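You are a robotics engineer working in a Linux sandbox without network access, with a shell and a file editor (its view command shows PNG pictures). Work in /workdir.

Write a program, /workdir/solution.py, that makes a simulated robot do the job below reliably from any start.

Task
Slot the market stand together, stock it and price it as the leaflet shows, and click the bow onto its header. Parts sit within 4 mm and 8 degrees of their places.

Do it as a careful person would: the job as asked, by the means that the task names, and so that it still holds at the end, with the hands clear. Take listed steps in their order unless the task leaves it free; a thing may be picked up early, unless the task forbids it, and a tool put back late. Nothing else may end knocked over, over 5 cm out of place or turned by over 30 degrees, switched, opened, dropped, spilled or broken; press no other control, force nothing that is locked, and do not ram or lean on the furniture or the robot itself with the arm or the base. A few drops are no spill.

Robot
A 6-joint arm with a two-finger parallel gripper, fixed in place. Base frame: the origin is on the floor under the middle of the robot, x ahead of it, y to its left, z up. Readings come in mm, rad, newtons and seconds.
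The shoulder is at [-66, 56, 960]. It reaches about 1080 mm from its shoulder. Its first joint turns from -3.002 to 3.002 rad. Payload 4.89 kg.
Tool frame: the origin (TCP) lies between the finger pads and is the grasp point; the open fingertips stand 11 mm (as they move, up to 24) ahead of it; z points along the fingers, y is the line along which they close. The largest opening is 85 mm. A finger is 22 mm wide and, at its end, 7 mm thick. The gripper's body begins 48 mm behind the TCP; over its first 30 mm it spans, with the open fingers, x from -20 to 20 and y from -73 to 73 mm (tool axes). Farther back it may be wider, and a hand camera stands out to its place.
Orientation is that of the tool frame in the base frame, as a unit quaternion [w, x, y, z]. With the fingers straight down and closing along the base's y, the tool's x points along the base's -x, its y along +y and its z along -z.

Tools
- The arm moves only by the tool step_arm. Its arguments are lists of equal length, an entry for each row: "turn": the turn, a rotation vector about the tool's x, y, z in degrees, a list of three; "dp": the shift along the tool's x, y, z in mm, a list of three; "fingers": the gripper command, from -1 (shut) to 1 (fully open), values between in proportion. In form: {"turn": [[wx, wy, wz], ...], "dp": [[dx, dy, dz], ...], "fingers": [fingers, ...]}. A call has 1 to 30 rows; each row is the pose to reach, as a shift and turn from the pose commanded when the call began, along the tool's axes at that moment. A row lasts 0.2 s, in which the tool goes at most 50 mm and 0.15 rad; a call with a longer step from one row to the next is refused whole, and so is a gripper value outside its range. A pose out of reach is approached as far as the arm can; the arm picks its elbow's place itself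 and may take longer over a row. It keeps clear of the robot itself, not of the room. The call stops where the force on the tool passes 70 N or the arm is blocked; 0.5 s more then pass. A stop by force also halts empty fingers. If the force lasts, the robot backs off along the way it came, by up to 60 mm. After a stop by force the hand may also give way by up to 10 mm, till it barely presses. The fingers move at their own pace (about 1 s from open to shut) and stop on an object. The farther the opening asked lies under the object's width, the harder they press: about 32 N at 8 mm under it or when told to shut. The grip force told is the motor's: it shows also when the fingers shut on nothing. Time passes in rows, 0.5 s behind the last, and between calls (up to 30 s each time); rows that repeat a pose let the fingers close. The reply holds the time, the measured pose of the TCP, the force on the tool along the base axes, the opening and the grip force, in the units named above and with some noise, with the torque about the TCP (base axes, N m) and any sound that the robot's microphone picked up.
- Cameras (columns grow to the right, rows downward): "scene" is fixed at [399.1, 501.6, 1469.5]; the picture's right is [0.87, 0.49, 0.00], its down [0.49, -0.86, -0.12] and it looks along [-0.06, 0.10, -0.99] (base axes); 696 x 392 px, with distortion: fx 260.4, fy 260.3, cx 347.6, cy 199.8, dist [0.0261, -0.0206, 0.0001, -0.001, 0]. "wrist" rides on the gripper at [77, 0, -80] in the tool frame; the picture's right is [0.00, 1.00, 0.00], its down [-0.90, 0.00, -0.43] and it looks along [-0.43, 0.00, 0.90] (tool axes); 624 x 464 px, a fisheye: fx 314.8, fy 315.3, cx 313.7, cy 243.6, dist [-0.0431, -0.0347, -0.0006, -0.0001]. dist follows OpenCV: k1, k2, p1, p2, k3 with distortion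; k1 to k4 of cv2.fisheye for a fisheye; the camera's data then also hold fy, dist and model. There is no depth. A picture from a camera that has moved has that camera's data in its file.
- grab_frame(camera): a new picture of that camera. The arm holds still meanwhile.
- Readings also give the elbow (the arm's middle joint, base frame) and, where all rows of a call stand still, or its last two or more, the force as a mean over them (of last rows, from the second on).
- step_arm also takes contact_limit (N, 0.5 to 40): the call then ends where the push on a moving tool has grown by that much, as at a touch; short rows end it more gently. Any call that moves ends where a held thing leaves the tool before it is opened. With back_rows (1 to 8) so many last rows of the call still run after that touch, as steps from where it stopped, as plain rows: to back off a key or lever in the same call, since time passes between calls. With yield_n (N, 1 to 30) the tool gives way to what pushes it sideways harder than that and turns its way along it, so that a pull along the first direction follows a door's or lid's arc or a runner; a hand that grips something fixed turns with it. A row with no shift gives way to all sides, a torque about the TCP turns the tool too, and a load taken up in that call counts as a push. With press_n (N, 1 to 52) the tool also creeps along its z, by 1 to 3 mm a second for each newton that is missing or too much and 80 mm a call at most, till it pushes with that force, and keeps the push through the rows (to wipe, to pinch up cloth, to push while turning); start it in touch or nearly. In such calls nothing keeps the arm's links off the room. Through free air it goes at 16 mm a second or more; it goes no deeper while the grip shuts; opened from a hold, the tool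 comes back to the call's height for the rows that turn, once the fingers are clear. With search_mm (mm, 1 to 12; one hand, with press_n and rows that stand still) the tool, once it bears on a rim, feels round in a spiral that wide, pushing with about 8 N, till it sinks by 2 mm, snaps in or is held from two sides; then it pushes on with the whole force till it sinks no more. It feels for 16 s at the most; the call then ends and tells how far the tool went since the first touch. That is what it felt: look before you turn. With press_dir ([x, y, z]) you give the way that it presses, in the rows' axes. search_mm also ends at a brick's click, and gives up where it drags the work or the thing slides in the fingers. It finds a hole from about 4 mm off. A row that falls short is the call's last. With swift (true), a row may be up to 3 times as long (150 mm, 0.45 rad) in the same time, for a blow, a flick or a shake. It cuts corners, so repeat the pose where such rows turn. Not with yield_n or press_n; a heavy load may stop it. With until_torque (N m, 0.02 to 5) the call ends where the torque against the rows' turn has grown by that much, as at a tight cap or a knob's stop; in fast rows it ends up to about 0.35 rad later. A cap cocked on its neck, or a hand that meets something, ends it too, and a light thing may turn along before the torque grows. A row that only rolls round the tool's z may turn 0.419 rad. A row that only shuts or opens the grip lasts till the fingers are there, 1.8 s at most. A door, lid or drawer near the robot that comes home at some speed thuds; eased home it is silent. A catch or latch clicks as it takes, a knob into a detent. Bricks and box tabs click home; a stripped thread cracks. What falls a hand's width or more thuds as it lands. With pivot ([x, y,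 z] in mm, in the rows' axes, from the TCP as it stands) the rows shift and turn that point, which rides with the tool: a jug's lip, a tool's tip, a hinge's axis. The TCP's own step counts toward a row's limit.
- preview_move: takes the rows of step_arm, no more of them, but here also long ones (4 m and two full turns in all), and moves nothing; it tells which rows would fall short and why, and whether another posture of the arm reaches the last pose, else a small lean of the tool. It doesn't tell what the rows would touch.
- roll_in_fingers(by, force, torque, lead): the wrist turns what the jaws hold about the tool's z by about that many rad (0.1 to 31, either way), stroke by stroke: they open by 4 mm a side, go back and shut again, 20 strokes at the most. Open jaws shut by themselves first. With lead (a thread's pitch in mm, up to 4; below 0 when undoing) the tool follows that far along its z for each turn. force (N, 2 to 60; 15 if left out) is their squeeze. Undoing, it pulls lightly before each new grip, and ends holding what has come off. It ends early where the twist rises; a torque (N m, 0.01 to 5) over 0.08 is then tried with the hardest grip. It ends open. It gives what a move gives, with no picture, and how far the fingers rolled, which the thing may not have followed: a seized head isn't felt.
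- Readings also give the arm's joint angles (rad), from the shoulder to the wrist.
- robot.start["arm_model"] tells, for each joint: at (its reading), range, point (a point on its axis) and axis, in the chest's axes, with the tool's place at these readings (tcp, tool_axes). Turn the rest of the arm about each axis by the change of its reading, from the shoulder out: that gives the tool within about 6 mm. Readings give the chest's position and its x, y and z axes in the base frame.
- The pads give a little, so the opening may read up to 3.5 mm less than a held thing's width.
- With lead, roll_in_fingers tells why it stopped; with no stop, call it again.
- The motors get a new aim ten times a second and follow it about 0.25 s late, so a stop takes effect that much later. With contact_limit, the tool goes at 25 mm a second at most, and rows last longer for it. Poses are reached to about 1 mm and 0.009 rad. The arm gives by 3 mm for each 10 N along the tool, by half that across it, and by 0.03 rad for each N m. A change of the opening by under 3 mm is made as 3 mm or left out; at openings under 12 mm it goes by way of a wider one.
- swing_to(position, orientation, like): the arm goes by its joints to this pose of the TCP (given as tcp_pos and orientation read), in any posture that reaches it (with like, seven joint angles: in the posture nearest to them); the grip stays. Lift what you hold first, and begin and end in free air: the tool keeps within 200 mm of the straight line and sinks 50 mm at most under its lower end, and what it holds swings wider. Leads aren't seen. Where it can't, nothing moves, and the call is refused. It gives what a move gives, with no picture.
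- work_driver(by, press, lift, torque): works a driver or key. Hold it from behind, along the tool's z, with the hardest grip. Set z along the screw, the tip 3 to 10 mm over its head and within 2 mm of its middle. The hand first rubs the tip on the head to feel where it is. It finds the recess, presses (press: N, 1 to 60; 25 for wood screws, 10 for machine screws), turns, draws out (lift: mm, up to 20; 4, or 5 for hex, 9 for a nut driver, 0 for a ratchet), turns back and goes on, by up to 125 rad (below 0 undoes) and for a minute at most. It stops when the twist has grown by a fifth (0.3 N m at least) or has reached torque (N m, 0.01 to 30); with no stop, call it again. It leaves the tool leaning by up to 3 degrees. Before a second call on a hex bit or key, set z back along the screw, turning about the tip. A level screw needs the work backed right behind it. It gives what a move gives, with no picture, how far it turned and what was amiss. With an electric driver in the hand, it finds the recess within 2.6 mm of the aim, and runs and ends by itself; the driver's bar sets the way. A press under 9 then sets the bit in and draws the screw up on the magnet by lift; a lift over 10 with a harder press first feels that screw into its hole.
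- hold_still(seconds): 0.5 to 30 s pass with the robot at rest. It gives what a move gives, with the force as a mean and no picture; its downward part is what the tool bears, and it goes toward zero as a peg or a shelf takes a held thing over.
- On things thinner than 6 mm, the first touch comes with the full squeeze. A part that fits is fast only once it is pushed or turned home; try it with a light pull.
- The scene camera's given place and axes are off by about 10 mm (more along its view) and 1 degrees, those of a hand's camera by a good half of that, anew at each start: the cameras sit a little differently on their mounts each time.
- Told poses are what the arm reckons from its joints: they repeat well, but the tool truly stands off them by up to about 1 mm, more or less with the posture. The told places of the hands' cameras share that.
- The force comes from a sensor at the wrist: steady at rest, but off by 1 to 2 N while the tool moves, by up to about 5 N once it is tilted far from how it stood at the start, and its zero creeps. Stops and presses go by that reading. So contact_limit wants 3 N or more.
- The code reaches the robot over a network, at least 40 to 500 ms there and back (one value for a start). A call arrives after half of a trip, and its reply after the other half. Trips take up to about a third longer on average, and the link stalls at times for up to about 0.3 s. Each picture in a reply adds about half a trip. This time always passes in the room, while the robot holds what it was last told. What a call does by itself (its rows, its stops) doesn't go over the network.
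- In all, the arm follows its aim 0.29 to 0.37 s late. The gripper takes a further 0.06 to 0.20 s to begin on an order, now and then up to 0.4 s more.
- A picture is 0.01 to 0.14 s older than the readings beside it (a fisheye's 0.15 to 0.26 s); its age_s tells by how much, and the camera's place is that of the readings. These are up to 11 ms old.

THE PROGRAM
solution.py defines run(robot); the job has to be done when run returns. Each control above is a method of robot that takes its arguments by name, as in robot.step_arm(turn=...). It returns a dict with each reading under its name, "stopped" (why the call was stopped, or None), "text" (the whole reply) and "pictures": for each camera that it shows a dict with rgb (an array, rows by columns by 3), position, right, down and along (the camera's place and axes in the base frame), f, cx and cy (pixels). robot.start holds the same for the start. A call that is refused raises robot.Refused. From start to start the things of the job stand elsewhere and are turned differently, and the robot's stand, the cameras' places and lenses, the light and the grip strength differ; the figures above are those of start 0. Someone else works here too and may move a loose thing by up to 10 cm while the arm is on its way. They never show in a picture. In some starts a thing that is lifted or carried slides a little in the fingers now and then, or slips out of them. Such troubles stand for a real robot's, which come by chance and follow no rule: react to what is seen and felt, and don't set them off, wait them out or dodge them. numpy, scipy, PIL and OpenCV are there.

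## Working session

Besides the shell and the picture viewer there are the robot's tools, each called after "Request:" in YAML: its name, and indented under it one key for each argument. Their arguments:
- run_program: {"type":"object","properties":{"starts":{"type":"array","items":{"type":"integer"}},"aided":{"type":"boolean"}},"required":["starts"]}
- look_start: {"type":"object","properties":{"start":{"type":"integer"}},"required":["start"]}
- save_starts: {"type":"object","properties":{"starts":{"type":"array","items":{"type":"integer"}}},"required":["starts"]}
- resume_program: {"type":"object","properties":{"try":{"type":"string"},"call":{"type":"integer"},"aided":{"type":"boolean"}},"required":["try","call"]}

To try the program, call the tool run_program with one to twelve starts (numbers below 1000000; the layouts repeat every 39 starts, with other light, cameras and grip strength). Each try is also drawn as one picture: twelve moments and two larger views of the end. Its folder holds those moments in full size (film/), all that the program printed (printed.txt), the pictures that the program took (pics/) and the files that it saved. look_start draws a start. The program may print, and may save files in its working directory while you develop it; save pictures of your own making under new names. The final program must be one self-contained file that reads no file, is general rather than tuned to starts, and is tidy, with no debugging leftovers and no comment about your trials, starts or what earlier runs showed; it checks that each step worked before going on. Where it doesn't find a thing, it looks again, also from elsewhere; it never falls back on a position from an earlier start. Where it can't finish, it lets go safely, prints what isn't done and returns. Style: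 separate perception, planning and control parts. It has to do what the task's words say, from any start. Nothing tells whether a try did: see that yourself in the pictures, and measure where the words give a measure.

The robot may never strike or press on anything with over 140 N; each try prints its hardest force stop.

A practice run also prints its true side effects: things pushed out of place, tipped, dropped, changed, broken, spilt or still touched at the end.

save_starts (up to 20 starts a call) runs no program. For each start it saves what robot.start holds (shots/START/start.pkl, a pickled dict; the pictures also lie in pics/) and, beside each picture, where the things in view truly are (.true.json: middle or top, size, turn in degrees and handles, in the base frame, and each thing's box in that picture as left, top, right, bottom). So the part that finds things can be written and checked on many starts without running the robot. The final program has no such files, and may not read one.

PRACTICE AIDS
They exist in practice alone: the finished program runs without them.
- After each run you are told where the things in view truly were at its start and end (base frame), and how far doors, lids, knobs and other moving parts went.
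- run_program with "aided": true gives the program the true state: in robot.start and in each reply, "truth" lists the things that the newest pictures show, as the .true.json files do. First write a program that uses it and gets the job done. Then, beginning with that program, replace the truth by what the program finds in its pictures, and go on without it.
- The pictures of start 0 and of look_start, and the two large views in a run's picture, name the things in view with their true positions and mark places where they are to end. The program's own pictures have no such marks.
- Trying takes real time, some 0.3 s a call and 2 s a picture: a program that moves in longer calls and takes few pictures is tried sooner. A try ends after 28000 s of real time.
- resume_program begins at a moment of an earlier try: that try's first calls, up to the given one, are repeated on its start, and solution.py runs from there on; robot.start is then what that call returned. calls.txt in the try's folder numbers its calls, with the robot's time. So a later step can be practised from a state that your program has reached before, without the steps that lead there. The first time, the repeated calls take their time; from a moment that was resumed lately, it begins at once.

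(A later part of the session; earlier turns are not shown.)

```bash
cd /workdir; cat src/p6.py
```

```text
class Worker:
    """Looks, takes, carries and seats, keeping the scene up to date."""

    def __init__(self, robot):
        self.robot, self.arm, self.scene = robot, Arm(robot), Scene()
        self.held = self.grip = self.gripped = self.origin = self.tray_home = None
        self.failed_grasps = []

    def terrain(self, *without):
        scene = self.scene
        return Terrain(scene.base, scene.tray, [t for t in scene.things if t is not self.held and t not in without])

    # ---- moving and looking ----

    def check_grip(self, stopped=None):
        """Keeps the held part's pose up to date; the fingertips draw it along as their opening changes."""
        part, width = self.held, self.arm.width
        if part is None:
            return
        if "left the tool" in (stopped or "") or width < self.gripped - 5 - HANDLING[part.shape].give:
            part.pose, self.held = self.arm.pose @ inv(self.grip), None
            note('DROP', part.name, show(part.pose, self.scene.base.pose))  #DEV
            self.scene.lose(part)
            raise Setback("it slipped out of the fingers")
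        self.grip, self.gripped = self.grip @ shift(0, 0, tip_depth(self.gripped) - tip_depth(width)), width
        part.pose = self.arm.pose @ inv(self.grip)

    def go(self, poses, stride=30, **options):
        stopped = self.arm.follow(poses, stride, **options)
        self.check_grip(stopped)
        if stopped and "as much as was asked" not in stopped:
            raise Setback(stopped)
        return bool(stopped)

    def travel(self, goal, opening=None):
        """Goes over everything to a pose. A held part comes down at the end as gently as if it might touch."""
        arm, terrain = self.arm, self.terrain()
        load = apply(inv(self.grip), self.held.shape.skin) if self.held else None
        for sag in (14, 7, 0) if self.held else (0,):
            path = route(arm.aim, goal, terrain, max(arm.width, opening or 0), load, sag)
            if path is not None:
                break
        else:
            raise Setback("there is no free way")
        if self.held:
            self.go(path[:1], 14)
            self.go(path[1:-1], 24)
            if self.go(path[-1:], 6, contact_limit=8):
                raise Setback("it met something on the way")
        else:
            self.go(path[:1], 30)
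            arm.opening = arm.opening if opening is None else opening
            self.go(path[1:], 45)

    def look(self):
        self.arm.settle()
        self.check_grip()
        data = self.robot.grab_frame(camera="wrist")["pictures"]["wrist"]
        return Picture(data, self.scene.camera, self.arm.pose, self.arm.width)

    def look_at(self, views):
        """Pictures from those of the views (spot, span, heading, slant) that the arm can take."""
        pictures = []
        for view in views:
            pose = viewpoint(*view, self.terrain())
            if pose is not None:
                with contextlib.suppress(Setback):
                    self.travel(pose, 85)
                pictures.append(self.look())
        if not pictures:
            raise Setback("there is no place to look from")
        return pictures

    def overview(self, bearing):
        """Pictures from high above the table, on both sides of a bearing; and a frame on the table there."""
        spots = [apply(turn(Z, bearing + side), (750, 0, TABLE)) for side in (18, 0, -18)]
        pictures = []
        for spot in spots:
            pose = viewpoint(spot, 540, 0, 15)
            ends = np.linspace(*[np.r_[inv(facing(p[:3, 3]))[1, 3], yaw_of(facing(p[:3, 3])), p[2, 3], attitude(p)]
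                                 for p in (self.arm.aim, pose)], 9)[1:]
            arc = np.array([apply(turn(Z, yaw), (0, -out, z)) for out, yaw, z in ends[:, :3]])
            self.go(attitude_poses(arc, ends[:, 3:]), 45)
            pictures.append(self.look())
        return pictures, facing(spots[1])

    def survey(self):
        """Finds the kit, calibrates the camera on it, and finds its parts."""
        scene, watch = self.scene, self.robot.start["pictures"]["scene"]
        self.arm.opening = 85
        self.go([at_height(self.arm.aim, max(self.arm.aim[2, 3], 1150))])
        aimed = watch["position"] + watch["along"] * (TABLE - watch["position"][2]) / watch["along"][2]
        for further in (0, 35, -35, 70, -70):
            bearing = float(np.clip(yaw_of(facing(aimed)) + 90 + further, -120, 120))
            pictures, frame = self.overview(bearing)
            if scene.find_base_and_tray(pictures, frame):
                break
        else:
            raise Setback("the base and the tray were not found")
        if abs(yaw_of(facing(scene.base.middle)) + 90 - bearing) > 12:
            pictures, frame = self.overview(yaw_of(facing(scene.base.middle)) + 90)
            scene.find_base_and_tray(pictures, frame)
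        base, tray = scene.base.pose, scene.tray.pose
        on_tray = self.look_at([(apply(tray, (30, -10, 20)), 400, 0, 15), (apply(tray, (30, -30, 20)), 400, -60, 10),
                                (apply(tray, (30, -60, 20)), 330, 0, 30)])
        on_base = self.look_at([(apply(base, (0, 0, 18)), 380, -80, 5), (apply(base, (-40, -20, 18)), 290, 0, 15),
                                (apply(base, (-40, -20, 18)), 340, 70, 5), (apply(base, (-150, 160, 50)), 380, 0, 50)])
        pictures += on_tray + on_base
        support = calibrate(scene.camera, pictures, [scene.base, scene.tray], scene.things)
        note('calibrate', support, show(scene.camera.mount))  #DEV
        scene.find_shelves(pictures)
        shelves = [part for part in scene.loose(SHELF) if part.pose is not None]
        if not shelves:
            raise Setback("the shelves were not found")
        among = np.mean([shelf.middle for shelf in shelves], 0)
        on_shelves = self.look_at([(among, 330, 0, 15), (among, 330, 70, 10)])
        scene.find_shelves(on_base + on_shelves)
        shelves = [part for part in scene.loose(SHELF) if part.pose is not None]
        support = calibrate(scene.camera, on_tray + on_base + on_shelves, [scene.base] + shelves, scene.things)
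        note('calibrate', support, show(scene.camera.mount), len(shelves))  #DEV
        if support < 0.55:
            raise Setback("the camera could not be calibrated")
        balance_white(scene.camera, on_base + on_shelves, shelves, scene.things)
        scene.find_leaflet(pictures + on_shelves)
        fit([scene.tray], on_tray, scene.things, (4, 4, 0, 0, 0, 2))
        ground = self.terrain(*scene.parts).ground(scene.tray.middle, 260)
        for part in scene.loose(SIDE):
            scene.search(part, on_tray + on_base, ground)
        for part in scene.loose(HEADER, STRIP, CARD, BOW, CANDLE, FIZZER, LOTION):
            scene.search(part, on_tray, ground)
        self.tray_home = scene.tray.pose

    def find(self, part):
        """Looks for a part that isn't where it was expected: near there first, then all over the table."""
        scene = self.scene
        last = scene.tray.middle if part.pose is None else part.middle
        near = np.r_[last[:2], self.terrain(part).height(last).clip(TABLE, TABLE + 120)]
        across = [apply(scene.base.pose, (x, -30, 20)) for x in (-300, 0, 300)]
        for views, centre, reach in (([(near, 330, 0, 15), (near, 330, -50, 5), (near, 300, 50, 35)], near, 200),
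                                     ([(spot, 420, 0, 25) for spot in across], across[1], 650),
                                     ([(spot, 380, 70, 0) for spot in across[::-1]], across[1], 650)):
            pictures = self.look_at(views)
            part.pose, part.astray = None, False
            scene.track_tray(pictures)
            scene.audit(pictures)
            if scene.search(part, pictures, self.terrain(*scene.loose(*PLAY)).ground(centre, reach)):
                spot = part.middle
                pictures = self.look_at([(spot, 220, 0, 10), (spot, 220, -60, 5), (spot, 220, 40, 40)])
                if scene.search(part, pictures, self.terrain(*scene.loose(*PLAY)).ground(spot, 60)):
                    return

    def round_up(self, wanted=()):
        """Finds the parts that are astray, and those of the wanted ones that are missing or lie at a slant."""
        for part in [*wanted, *(part for part in self.scene.parts if part not in wanted)]:
            if part.astray or part in wanted and (part.pose is None or lean_of(part.pose) > 15):
                self.find(part)

    # ---- taking and putting ----

    def take(self, part, plan):
        """Brings the fingers round a part and shuts them on it."""
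        arm, scene = self.arm, self.scene

        def grasp():
            return part.pose @ leaning(plan.lean) @ plan.grip

        planned = grasp()
        rise = float(np.clip(self.terrain().lift(planned, hand_points(int(plan.opening), plan.width), 8), 20, 45))
        self.travel(raised(planned, rise), plan.opening)
        above = self.look()
        if not scene.confirm(part, [above]):
            scene.lose(part)
            raise Setback("it is not where it was seen")
        if distance(grasp(), planned) > 8 or scene.audit([above], part):
            raise Setback("things have been moved")
        self.go([raised(grasp(), rise - 3)])
        self.go([grasp()], 6, contact_limit=5)
        if distance(arm.pose, grasp()) > 4:
            self.failed_grasps.append(grasp())
            self.back_out(part, rise, "the fingers met something")
        close, planned = self.look(), grasp()
        if not scene.confirm(part, [close], 0.6) or distance(grasp(), planned) > 4:
            self.back_out(part, rise, "it has been moved")
        scene.confirm(part, [above, close], 0.4)
        give = HANDLING[part.shape].give
        arm.opening = plan.width if give else 0
        arm.rows([grasp()])
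        arm.settle()
        note('  gripped', part.name, arm.width, show(arm.pose, grasp()))  #DEV
        if not -5 < arm.width - plan.width < 3 + give:
            self.failed_grasps.append(grasp())
            arm.set_fingers(plan.opening)
            self.back_out(part, rise, "the fingers did not get it")
        off = inv(grasp()) @ arm.pose
        self.grip = plan.grip @ twist(np.r_[off[:3, 3], rotation_between(np.eye(4), off)] * (1, 0, 1, 0, 1, 0))
        self.held, self.gripped, self.origin = part, arm.width, part.pose

    def back_out(self, part, rise, reason):
        self.scene.lose(part)
        self.go([raised(self.arm.pose, rise)])
        raise Setback(reason)

    def let_go(self, part):
        self.held = None
        self.arm.set_fingers(release_opening(self.arm.width + HANDLING[part.shape].give))

    def lower(self, goal, force):
        """Goes straight down till the push has grown by so much; returns the height left above the goal."""
        self.go([at_height(self.arm.aim, goal[2, 3] - 3 - 0.3 * force)], 4, contact_limit=force)
        return self.arm.pose[2, 3] - goal[2, 3]

    def put_back(self):
        """Returns the held part to where it was taken from; failing that, sets it down where it is."""
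        part, goal = self.held, self.origin @ self.grip
        self.failed_grasps.append(goal)
        try:
            self.travel(raised(goal, HANDLING[part.shape].entry + 8))
            if self.lower(goal, 4) > 3:
                self.wiggle(goal, 3 * goal[:3, 1], 4)
        except Setback:
            if self.held:
                self.arm.follow([at_height(self.arm.aim, TABLE)], 4, contact_limit=4)
        self.let_go(part)
        self.scene.lose(part)

    def wiggle(self, goal, way, force):
        """Presses down lightly while rocking to and fro; returns the height left above the goal."""
        centre = at_height(goal, self.arm.aim[2, 3])
        poses = [shift(share * way) @ centre for share in (0, 0.5, 1, 0.5, 0, -0.5, -1, -0.5, 0)]
        self.check_grip(self.arm.rows(poses, press_n=force, press_dir=(-self.arm.aim[2, :3]).tolist()))
        return self.arm.pose[2, 3] - goal[2, 3]

    def sight(self, place=None, least=0.0):
        """Measures the held part, and what it goes onto, in one picture; so much of its outline has to show."""
        picture, scene, part = self.look(), self.scene, self.held
        if scene.fit_in_hand(part, picture, self.arm.width) < least:
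            raise Setback("it has shifted in the fingers")
        self.grip = inv(part.pose) @ self.arm.pose
        if place:
            before = place.pose
            scene.track_stand([picture], 0.5)
            for support in place.supports:
                scene.confirm(support.part, [picture], 0.25)
            note('  place moved', show(place.pose, before))  #DEV

    def hover(self, goal, height):
        """Comes to rest over a goal, feeling its way there, and ends with a small step down."""
        if self.go([raised(goal, height + 1)], 6, contact_limit=6):
            self.go([raised(self.arm.aim, 6)], 6)
        self.arm.settle()
        self.go([raised(self.arm.aim, -1)])

    def seat(self, place, variant):
        """Feels the held part into its place and pushes it home."""
        handling = HANDLING[place.shape]
        for attempt, (x, y) in enumerate([(0, 0), (0, 0), (0, 1.5), (0, -1.5), (1.5, 0), (-1.5, 0), (0, 3), (0, -3)]):
            if attempt % 3 == 1:
                self.sight(place)
            goal = place.pose @ shift(x, y, 0) @ variant @ self.grip
            self.hover(goal, handling.entry + 4)
            left = self.lower(goal, 4)
            note('  seat', attempt, 'left %.1f' % left, self.arm.force)  #DEV
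            for way in (place.pose[:3, 1], place.pose[:3, 0]):
                if left > handling.home:
                    left = self.wiggle(goal, 2.5 * way, 4)
                    note('    wiggle %.1f' % left, self.arm.force)  #DEV
            if left < handling.home + 4.5:
                left = self.lower(goal, handling.push - 4)
                note('    firm %.1f' % left, self.arm.force)  #DEV
            if left < handling.home + 0.4 * attempt:
                return
            self.go([raised(self.arm.aim, max(handling.entry - left, 0) + 6)], 10)
        raise Setback("it does not go into its place")

    def click(self, place, variant):
        """Probes for the header's edge with the bow's clip, and pushes till the clip snaps."""
        handling, snaps = HANDLING[BOW], self.arm.snaps
        for attempt, y in enumerate((0, 0, 1.3, -1.3, 2.6, -2.6, 3.9, -3.9, 5.2, -5.2)):
            if attempt % 3 == 1:
                self.sight(place, 0.3)
            goal = place.pose @ shift(0, y, 0) @ variant @ self.grip
            self.hover(goal, handling.entry + 4)
            left = self.lower(goal, 3)
            note('  seat', attempt, 'left %.1f' % left, self.arm.force)  #DEV
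            if handling.home < left < handling.entry - 1:
                left = self.wiggle(goal, 2 * place.pose[:3, 1], 4)
                note('    wiggle %.1f' % left, self.arm.force)  #DEV
            for along in (0, 0, 1.5, -1.5, 3, -3) if left < handling.entry - 3 else ():
                if self.arm.snaps == snaps:
                    spot = shift(along * place.pose[:3, 0]) @ goal
                    self.go([at_height(self.arm.aim, goal[2, 3] + left + 2), raised(spot, left + 2)], 4)
                    left = max(self.lower(spot, handling.push), 1)
                    note('    firm %.1f' % (self.arm.pose[2, 3] - goal[2, 3]), self.arm.force, 'click', along)  #DEV
            if self.arm.snaps > snaps:
                return
            self.go([raised(self.arm.aim, max(handling.entry - left, 0) + 6)], 10)
        raise Setback("it does not click on")

    def slide(self, handle, group, way):
        """Slides a group of things over the table by one of them."""
        plan = plan_move(handle, handle.pose, [(handle.pose, 0)], self.terrain(handle), self.failed_grasps)
        if plan is None:
            raise Setback("there is no way to take it")
        note('PULL', handle.name, way, 'cost %.1f' % plan.cost)  #DEV
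        self.take(handle, plan)
        start, poses, self.held = self.arm.pose, [thing.pose for thing in group], None
        self.arm.follow([shift(way) @ start], 4, contact_limit=25)
        for thing, pose in zip(group, poses):
            thing.pose = shift((self.arm.pose - start)[:3, 3] * (1, 1, 0)) @ pose
        self.let_go(handle)
        spot, before = group[0].middle, group[0].pose
        pictures = self.look_at([(spot, 330, 0, 15), (spot, 330, -60, 10)])
        for scale in (4, 1):
            support = fit(group, pictures, self.scene.things, scale * np.array((1.5, 1.5, 0, 0, 0, 0.5)))
        note('  pulled', support, show(group[0].pose, poses[0]), show(group[0].pose, before))  #DEV

    def set_aside(self, part):
        """Takes a part that lies in the way to a free spot."""
        self.round_up([part])
        plan = part.pose is not None and plan_regrip(part, None, self.scene, self.terrain(part), self.failed_grasps)
        if not plan:
            raise Setback(f"the {part.name} is in the way")
        self.move(part, plan, None, True)

    def bring_within_reach(self, place):
        """Before a place is filled, pulls the stand by a shelf or the tray by a card holder, if a board needs that."""
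        scene, by_stand = self.scene, place.shape is SHELF
        wanted = next(other for other in scene.places if other.shape is (HEADER if by_stand else place.shape))
        boards, shelves = scene.loose(wanted.shape), [part for part in scene.stand if part.shape is SHELF]
        self.round_up(boards)
        if not boards or boards[0].pose is None or lean_of(boards[0].pose) > 15:
            return
        terrain = Terrain(scene.base, scene.tray, [scene.leaflet])
        stand, tray = plan_pulls(boards[0], wanted, terrain, (0, 20, 40) if by_stand and shelves else (0,))
        if stand:
            self.slide(shelves[0], scene.stand, -stand * scene.base.pose[:3, 1])
        elif not by_stand and tray:
            for part in scene.before_tray(tray):
                self.persist(part.name, lambda _: self.set_aside(part), 2)
            self.slide(scene.tray, scene.tray_load, -tray * scene.tray.pose[:3, 1])

    def return_tray(self):
        way = (self.tray_home - self.scene.tray.pose)[:3, 3]
        if np.linalg.norm(way) > 30:
            self.round_up()
            self.slide(self.scene.tray, self.scene.tray_load, way)

    def move(self, part, plan, place, wary):
        """Takes a part and puts it at the plan's goal, which is in a place or (with None) on a free spot.

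        While wary, a part that can't be made out between the fingers is not carried on.
        """
        note('MOVE', part.name, 'cost %.1f' % plan.cost, apply(plan.grip, [0, 0, tip_depth(plan.width)]).round(), plan.lean, plan.opening, attitude(plan.goal @ plan.grip).round(), '' if place else 'REST')  #DEV
        entry, variant = HANDLING[part.shape].entry, place and inv(place.pose) @ plan.goal
        least = wary * (0.45 if part.shape is BOW else 0.3 if part.shape.walls else 0)
        self.take(part, plan)
        up = (part.pose @ leaning(plan.lean))[:3, 2] if plan.lean else Z
        self.go([shift(16 * up) @ self.arm.aim], 6)
        self.sight()
        over = raised(plan.goal @ self.grip, entry + 18)
        self.travel(over if posture(over)[0] > 4 else raised(over, -10))
        self.sight(place, least)
        if place is None:
            self.lower(plan.goal @ self.grip, 4)
        elif part.shape is BOW:
            self.click(place, variant)
        else:
            self.seat(place, variant)
        self.let_go(part)
        part.pose = place.pose @ variant if place else plan.goal

    def inspect(self, part, place):
        """Whether a part sits in its place, as seen from the front or, if that leaves a doubt, from more sides."""
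        span = 200 if part.shape.small else 300
        scene, expected, pictures = self.scene, part.pose, []
        for views in ([(0, 40)], [(-60, 15), (50, 30)]):
            part.pose = expected
            pictures += self.look_at([(part.middle, span, *view) for view in views])
            scene.track_stand(pictures)
            misfit = scene.misfit(part, place, pictures)
            if misfit is not None and (misfit < 1 or part.shape is BOW):
                part.pose = expected
                scene.confirm(part, pictures, 0.4)
                scene.audit(pictures, part)
                return True
        if misfit is None:
            scene.lose(part)
        return False

    def choose(self, place, parts):
        """The part to move next, its plan, and the place that this fills, unless it is only set down for a new grip."""
        failed, goals = self.failed_grasps, goals_in(place)
        moves = [(plan_move(part, part.pose, goals, self.terrain(part), failed), part, place) for part in parts]
        for part in parts:
            if (part.shape is BOW or part.shape not in RACKS) and all(plan is None or plan.cost > 9 for plan, *_ in moves):
                moves.append((plan_regrip(part, goals, self.scene, self.terrain(part), failed), part, None))
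        moves = [move for move in moves if move[0]]
        if not moves:
            raise Setback("there is no way to take it")
        return min(moves, key=lambda move: move[0].cost)

    def try_to_fill(self, place, wary):
        scene = self.scene
        parts = [part for part in scene.loose(place.shape) if part.colour == place.colour]
        self.round_up(parts)
        parts = [part for part in parts if part.pose is not None]
        if not parts:
            raise Setback("it was not found")
        for part in parts:
            if part.shape is not BOW and distance(part.pose, place.pose) < 3 and self.inspect(part, place):
                place.part = part
                return
        plan, part, target = self.choose(place, parts)
        self.move(part, plan, target, wary)
        if target and self.inspect(part, place):
            place.part = part

    def persist(self, name, step, tries, done=lambda: True):
        """Repeats a step, given the number of the try, till it is done; returns why it isn't, else None."""
        reasons = []
        for attempt in range(tries):
            try:
                step(attempt)
                if done():
                    return None
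                reasons.append("it does not sit right")
            except Setback as setback:
                reasons.append(str(setback))
                if self.held:
                    self.put_back()
            note('SET', name, reasons[-1])  #DEV
            if reasons.count("it was not found") + reasons.count("there is no way to take it") > 1:
                break
        return reasons[-1]

    def fill(self, place):
        """Gets a fitting part into a place; returns why that failed, else None."""
        self.failed_grasps = []
        if place.shape in (STRIP, HEADER) or place.name == "middle shelf":
            self.persist("reach", lambda _: self.bring_within_reach(place), 2)
        return self.persist(place.name, lambda attempt: self.try_to_fill(place, attempt < 2), 8, lambda: place.part)

    def review(self):
        """Looks the stand over from three sides, and empties the places whose goods or cards have been upset."""
        scene, spot = self.scene, apply(self.scene.base.pose, (0, 0, 110))
        pictures = self.look_at([(spot, 300, -50, 20), (spot, 300, 40, 30), (spot, 300, 0, 50)])
        scene.track_stand(pictures, 2)
        for place in scene.places:
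            if place.part and (place.shape.walls or place.shape is CARD):
                part, expected = place.part, place.part.pose
                misfit = scene.misfit(part, place, pictures)
                if misfit is None or misfit > 1.2:
                    part.pose, place.part = expected, None

    def build(self):
        """Fills the places in the leaflet's order; returns what is left undone, with the reasons."""
        places, undone = self.scene.places, {}
        for _ in range(2):
            for _ in range(2 * len(places)):
                place = next((p for p in places if p.part is None and p.name not in undone), None)
                if place is None:
                    break
                reason = self.fill(place) if all(s.part for s in place.supports) else "what it rests on is missing"
                if reason:
                    undone[place.name] = reason
            self.persist("review", lambda _: self.review(), 2)
            if all(place.part for place in places):
                break
        self.persist("tray", lambda _: self.return_tray(), 3)
        return {place.name: undone.get(place.name, "it does not sit right") for place in places if place.part is None}


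def run(robot):
    worker = Worker(robot)
    reason = worker.persist("survey", lambda _: worker.survey(), 3)
    undone = {"the whole stand": reason} if reason else worker.build()
    for name, reason in undone.items():
        print(f"Not done: {name}, as {reason}.")
        note('SET not done', name, reason)  #DEV
```

```bash
cd /workdir; cat dev/n1.py dev/t35.py dev/tv.py dev/mk.sh dev/rec.py dev/sum.py
```

```text
def lookup(image, pixels):
    at = pixels.round().astype(int)
    return image[at[..., 1].clip(0, len(image) - 1), at[..., 0].clip(0, len(image.T) - 1)]


def climb(shape, poses, score, spreads, free=1):
    """Improves each pose by random steps about the shape's middle, which move its ends by about these spreads."""
    random, half = np.random.default_rng(0), shape.high - shape.middle
    scale = free * np.r_[1, 1, 1, np.degrees(1 / np.hypot(np.roll(half, 1), np.roll(half, 2)))]
    for spread in spreads:
        steps = np.vstack([np.zeros(6), spread * scale * random.standard_normal((11, 6))])
        trials = poses[:, None] @ (shift(shape.middle) @ twist(steps) @ shift(-shape.middle))
        poses = trials[np.arange(len(poses)), score(trials).argmax(1)]
    return poses


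def distinct(shape, poses, scores, count, gap):
    """The best poses that differ from each other."""
    scores, chosen = scores.copy(), []
    for _ in range(count):
        chosen.append(poses[scores.argmax()])
        scores[np.abs(apply_all(poses - chosen[-1], shape.spots[:8])).max((1, 2)) < gap] = -np.inf
    return np.array(chosen)


def landings(shape, last, terrain, count=4000):
    random = np.random.default_rng(0)
    tips = np.array([turn(X, tip) for tip in ((0,) if shape is SHELF else (0, 90, -90))]) if shape is not SIDE else np.array([turn(Y, tip) for tip in (0, 90, -90)])
    strays = twist(random.standard_normal((count, 6)) * (45, 35, 0, 0, 0, 18))
    poses = shift(apply(last, shape.middle)) @ turn(Z, yaw_of(last)) @ strays @ random.choice(tips, count) @ shift(-shape.middle)

    def resting(poses):
        poses = poses.copy()
        poses[..., 2, 3] += terrain.lift(poses, shape.spots, 0)
        return poses

    return resting(climb(shape, poses, lambda trials: -resting(trials)[..., 2, :] @ np.r_[shape.middle, 1], (25, 15, 10, 6), np.array([0, 0, 0, 1, 1, 1])))


def edge_votes(shape, pictures, blur):
    fields = [ndimage.gaussian_filter(edge_field(picture.image), blur) for picture in pictures]
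    samples = shape.edges[::1 + len(shape.edges) // 90]

    def votes(poses):
        total = 0
        for picture, field in zip(pictures, fields):
            at, ahead = (picture.project(apply_all(poses, samples[:, :3] + k * samples[:, 3:6])) for k in (0, 1))
            total -= ((unit(ahead - at) @ (1, -1j)) ** 2 * lookup(field, at)).real.mean(-1)
        return total
    return votes
exec(open('/workdir/dev/tv.py').read()); exec(open('/workdir/dev/n1.py').read())
import re
note=lambda *a:None
def cases(runs,pat):
    for run in runs:
        L=open('runs/%s/log.txt'%run).read().split('\n')
        for i,l in enumerate(L):
            m=re.match(r'DROP ([a-z ]+) \[',l)
            if m and re.search(pat,m[1]):
                ks=[int(x.split()[1]) for x in L[i:i+400] if x.startswith('   pic')][:40]
                for k in ks:
                    c=scene_at(pf(run,k)); t=next(t for t in c.parts if t.name==m[1]); p=loadp(pf(run,k),c.camera)
                    if t.pose is None: break
                    q=p.project(np.r_[t.middle[:2],790])
                    if np.linalg.norm(q-p.centre)<110: yield run,k,c,t,[loadp(pf(run,j),c.camera) for j in range(k,k+3)]; break
if __name__=='__main__':
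  ims=[]
  for run,k,c,t,P in cases(sys.argv[2:],sys.argv[1]):
    t0=time.time(); last=t.pose; t.pose=None; T=Terrain(c.base,c.tray,c.things); sh=t.shape
    poses=landings(sh,last,T); t1=time.time()
    coarse,fine=edge_votes(sh,P,3),edge_votes(sh,P,1.5)
    poses=distinct(sh,poses,coarse(poses),250,8)
    poses=climb(sh,poses,coarse,(8,6,5,4,3)); poses=distinct(sh,poses,coarse(poses),80,6)
    poses=climb(sh,poses,fine,(4,3,3,2,2,1.5,1.5,1)); poses=distinct(sh,poses,fine(poses),10,8); t2=time.time()
    R=[]
    for t.pose in poses:
        s=fit([t],P,c.things,(4,4,4,6,3,2))
        if all(x is t or x.pose is None or x.shape is not sh or np.linalg.norm(x.middle-t.middle)>9 for x in c.parts): R.append((s,t.pose))
    s,t.pose=max(R,key=lambda r:r[0])
    print(run[4:],k,t.name,'%.2f'%s,(np.array([r[0] for r in R])*100).astype(int),truth_off(P[0],t),show(t.pose,c.base.pose),'%.1f %.1f %.1f'%(t1-t0,t2-t1,time.time()-t2),flush=True)
    im=draw(P[0],c.things,[t],.62)[37:,43:343].copy(); cv2.putText(im,'%s:%d'%(run[-4:],k),(5,18),0,.6,(255,0,0),2); ims.append(im)
  n=5
  while len(ims)%n and len(ims)>n: ims.append(0*ims[0])
  cv2.imwrite('view/m.png',np.vstack([np.hstack(ims[i:i+n]) for i in range(0,len(ims),n)]))
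import sys,pickle,glob,time,os
for f in sorted(glob.glob('/workdir/src/p[1-9].py')): exec(compile(open(f).read(),f,'exec'))
np.set_printoptions(suppress=True,precision=2,linewidth=200)
U=np.array([1,-1,0])/2**.5; V=np.array([1,1,0])/2**.5
CAM_IN_HAND=pose_of(np.column_stack([[0,1,0],unit([-0.903,0,-0.4296]),unit([-0.4296,0,0.903])]),[77,0,-80.])
def loadp(f,cam,w=85):
    r=pickle.load(open(f,'rb')); d=r['pictures']['wrist']
    if 'pose' in r: hand=pose_of(r['pose'][1],r['pose'][0]); w=r['pose'][2]
    else: hand=pose_of(np.column_stack([d['right'],d['down'],d['along']]),d['position'])@inv(CAM_IN_HAND)
    p=Picture(d,cam,hand,w); p.truth=r.get('truth'); p.file=f; p.rgb=d['rgb']; return p
def draw(p,things,marks=None,s=2,skin=False):
    im=cv2.resize(np.clip(p.image[:,:,::-1]*1.15,0,255).astype(np.uint8),None,fx=s,fy=s,interpolation=cv2.INTER_CUBIC)
    for t in marks or things:
        if t.pose is None: continue
        e=Edges(p,t,things,3,t.pose)
        sup=(e.weights*np.exp(-.5*(e.offsets/.7)**2)).max(1) if len(e.offsets) else []
        for q,k in zip(e.pixels,sup): cv2.circle(im,tuple(((q+.5)*s*16-8).astype(int)),16,(0,255,0) if k>.4 else (0,0,255),-1,cv2.LINE_AA,4)
    return im[::-1,::-1]
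def tpose(t,shape):
    return shift(t['centre'])@turn(Z,t['yaw'])@shift(-shape.middle)
def show(T,ref=np.eye(4)):
    D=inv(ref)@T; return '%s %s'%(D[:3,3].round(2),rotation_between(np.eye(4),D).round(2))
def note(*a): print(*a)
def scene_at(f):
    r=pickle.load(open(f,'rb')); d=r.get('state',r); c=Scene(); c.camera.mount,c.camera.white=d['mount'],d['white']
    for t,p in zip(c.things,d['poses']): t.pose=p
    for p,k in zip(c.places,d['placed']): p.part=None if k is None else c.parts[k]
    vars(c).update(d.get('extra',{}))
    return c
def pf(run,k): return '/workdir/runs/%s/p%03d.pkl'%(run,k)
def truth_off(p,t):
    if not p.truth: return None
    b=min(p.truth,key=lambda q:np.linalg.norm(q['centre']-t.middle)); return (t.pose[:3,:3].T@(t.middle-b['centre'])).round(1)
#!/bin/bash
# dev build: sources + optional experiment + recorder.  STATE=runs/X/sNNNN.pkl resumes, ONLY=regex limits places
cd /workdir; { cat src/p[1-9].py $@
[ -n "$STATE" ] && python - <<PY
import base64,pickle,re
d=pickle.load(open("$STATE",'rb')); d=d.get('state',d)
print("\n_STATE = %r\n_CALL0 = %d"%(base64.b64encode(pickle.dumps(d)).decode(), int("${CALL:-0}") or int(re.findall(r'(\d+)\.pkl',"$STATE")[0])))
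PY
[ -n "$ONLY" ] && echo -e "\n_ONLY = '$ONLY'"
[ -n "$DROP" ] && echo -e "\n_DROP = '$DROP'\n_MAXDROP = ${MAXDROP:-99}"
cat dev/rec.py; } > solution.py; python -c "import ast;ast.parse(open('solution.py').read())"


# ---- development recorder ----
import pickle as _pickle, re as _re, base64 as _b64, os as _os
_LOG = open('log.txt', 'w')
def note(*a):
    print(*a, file=_LOG); _LOG.flush()
np.set_printoptions(suppress=True, precision=1, linewidth=200)
def show(T, ref=np.eye(4)):
    D = inv(ref) @ T; return '%s %s' % (D[:3, 3].round(1), rotation_between(np.eye(4), D).round(1))
class _Recorder:
    def __init__(s, robot):
        s.r = robot; s.start = robot.start; s.Refused = robot.Refused; s.last = robot.start; s.n = 0; s.k = globals().get('_CALL0', 0)
        s.f = open('steps.txt', 'w'); s.truth = robot.start.get('truth'); s.hook = globals().get('_HOOK')
        s.dropped = set(); s.random = np.random.default_rng(int(abs(robot.start['pictures']['wrist']['position'][0]) * 1000))
    def step_arm(s, **kw):
        if s.hook: kw = s.hook(s, kw) or kw
        w, drop = s.worker, False
        if w and w.held and '_DROP' in globals() and _re.search(_DROP, w.held.name) and w.held.name not in s.dropped and len(kw['dp']) > 3 \
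                and 'contact_limit' not in kw and 'press_n' not in kw and s.random.random() < len(kw['dp']) / 22 and len(s.dropped) < globals().get('_MAXDROP', 99):
            k = int(s.random.integers(1, len(kw['dp']))); s.dropped.add(w.held.name); drop = True
            kw = {key: (v + v[-1:] * 4)[:k + 4] for key, v in kw.items()}; kw['fingers'][k:] = [min(1, (w.arm.width + 25) / 42.5 - 1)] * 4
        s.last = r = s.r.step_arm(**kw); s.k += 1
        if drop: r = dict(r, stopped='the held thing left the tool'); note('INDUCED', w.held.name)
        print(s.k, r['time'], 'rows', len(kw['dp']), np.round(kw['dp'][-1], 1), np.round(kw['turn'][-1], 1), round(kw['fingers'][-1], 2),
              {k: v for k, v in kw.items() if k not in ('dp', 'turn', 'fingers', 'press_dir')} or '', '->', r['tcp_pos'], r['wrist_force'], r['moment'], r['grip_width'], r['finger_force'], (r['stopped'] or '')[:50], np.round(r['joint angles'], 2).tolist(), r['elbow'], file=s.f, flush=True)
        for l in r['text'].split('\n'):
            if not _re.match('hardest|stops so|time|tcp_pos|orient|wrist_force|moment|grip_w|finger_f|joint|elbow|chest|mean f', l) and 'changed by as much' not in l:
                note('!! call', s.k, r['time'], r['tcp_pos'], r['grip_width'], l[:200])
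        return r
    def grab_frame(s, camera):
        r = s.r.grab_frame(camera=camera); s.k += 1
        w, x, y, z = s.last['orientation']; s.truth = r.get('truth')
        d = dict(r); d['pose'] = (np.array(s.last['tcp_pos']), Rotation.from_quat([x, y, z, w]).as_matrix(), s.last['grip_width'])
        if s.worker: d['state'] = _state(s.worker)
        _pickle.dump(d, open('p%03d.pkl' % s.n, 'wb')); note('   pic', s.n, 'call', s.k, 't', s.last['time']); s.n += 1
        return r
    worker = None
def _state(w):
    c = w.scene
    return dict(mount=c.camera.mount, white=c.camera.white, poses=[t.pose for t in c.things], opening=w.arm.opening, home=w.tray_home, astray=[t.astray for t in c.things],
                placed=[None if p.part is None else c.parts.index(p.part) for p in c.places],
                extra={k: v for k, v in vars(c).items() if k in globals().get('_KEEP', ('homes', 'clutter'))})
def _restore(w, d):
    c = w.scene; c.camera.mount, c.camera.white, w.arm.opening = d['mount'], d['white'], d['opening']
    for t, p in zip(c.things, d['poses']): t.pose = p
    for p, k in zip(c.places, d['placed']): p.part = None if k is None else c.parts[k]
    w.tray_home = d.get('home', c.tray.pose)
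    for t, a in zip(c.things, d.get('astray', ())): t.astray = a
_init, _fill, _survey = Worker.__init__, Worker.fill, Worker.survey
def _winit(w, robot):
    _init(w, robot); robot.worker = w
def _wfill(w, place):
    if not _re.search(globals().get('_ONLY', ''), place.name): return 'skipped'
    _pickle.dump(_state(w), open('s%04d.pkl' % w.robot.k, 'wb')); note('FILL', place.name, 'after call', w.robot.k)
    return _fill(w, place)
def _wsurvey(w):
    if '_STATE' in globals(): _restore(w, _pickle.loads(_b64.b64decode(_STATE)))
    else: _survey(w)
Worker.__init__, Worker.fill, Worker.survey = _winit, _wfill, _wsurvey
_review = Worker.review
def _wreview(w):
    if '_ONLY' not in globals(): note('final review'); _review(w)
Worker.review = _wreview
_run = run
def run(robot):
    import time, traceback
    t0 = time.process_time(); r = _Recorder(robot)
    try: _run(r)
    except Exception: note(traceback.format_exc()); print(traceback.format_exc()[-500:])
    if r.worker: _pickle.dump(_state(r.worker), open('s%04d.pkl' % r.k, 'wb'))
    print('calls', r.k, 'pics', r.n, 'cpu', round(time.process_time() - t0), 'time', r.last['time'])
if '_ONLY' in globals():
    _build = Worker.build
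    Worker.build = lambda w: {k: v for k, v in _build(w).items() if _re.search(_ONLY, k)}
import sys,re,os
# one line per move that was not plain; ALL=1 prints all
for run in sys.argv[1:]:
    print('==',run); o=''; L=[]; rev=False
    for l in open('/workdir/runs/%s/log.txt'%run):
        l=l.rstrip(); s=l.strip(); s2=re.sub(r'\s+',' ',s).replace('[ ','[')
        if s.startswith('MOVE'): rev=False; L.append(o); o=re.sub(r'(\.\d)\d+',r'\1',s2[5:]).replace('cost ','c').replace('.]',']').replace('. ',' ')
        elif s.startswith('gripped'): o+=' g'+s2.split(' [')[0].split()[-1]
        elif s.startswith('in hand'):
            v=[float(x) for x in re.findall(r'-?\d+\.\d*',s2)]
            if max(abs(v[1]),abs(v[3]))>3 or abs(v[5])>5 or v[0]<.3 or 'bow' in o[:4]: o+=' H%.2f(%.0f,%.0f,%.0f)'%(v[0],v[1],v[3],v[5])
        elif s.startswith('seat'): o+=' |'+s.split()[3]
        elif s.startswith('wiggle'): o+=' w'+s.split()[1]
        elif s.startswith('firm'): o+=' f'+s.split()[1]
        elif s.startswith('final'): rev=True
        elif s.startswith('FILL'): rev=False
        elif s.startswith('misfit'):
            m=re.sub(r'^misfit \D+','',s2).replace('None ',''); v=[float(x) for x in re.findall(r'-?\d+\.\d*',m)]
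            bad=v[0]<.3 or sum(x*x for x in v[-6:-3])**.5>2.5 or max(map(abs,v[-3:-1]))>4
            if bad: o+=(' R:'+s2.split()[1]+s2.split()[2] if rev else '')+' M'+m
        elif re.search('hardest|stops so',s): pass
        elif 'leant' in s: o+=' LEANT'*('LEANT' not in o)
        elif s.startswith('!!') and 'snap' in s: o+=' snap'
        elif s.startswith('!!'): L.append(o); o='   '+s2[3:100]
        elif re.match(r'DROP|PULL|Traceback|SET|File|\w*Error',s): L.append(o); o='   '+s2[:130]
    L.append(o)
    n=0
    for o in L:
        if o and (os.environ.get('ALL') or not re.match(r'^[a-z ]+ c\d\.\d \[[^]]*\] -?[\d.]+ [\d.]+ \[[^]]*\] g[\d.]+ \|[-\d.]+( w[-\d.]+)* f[-\d.]+$',o)):
            n+=1
            if n<int(os.environ.get('MAX',16)): print(o[:260])
```

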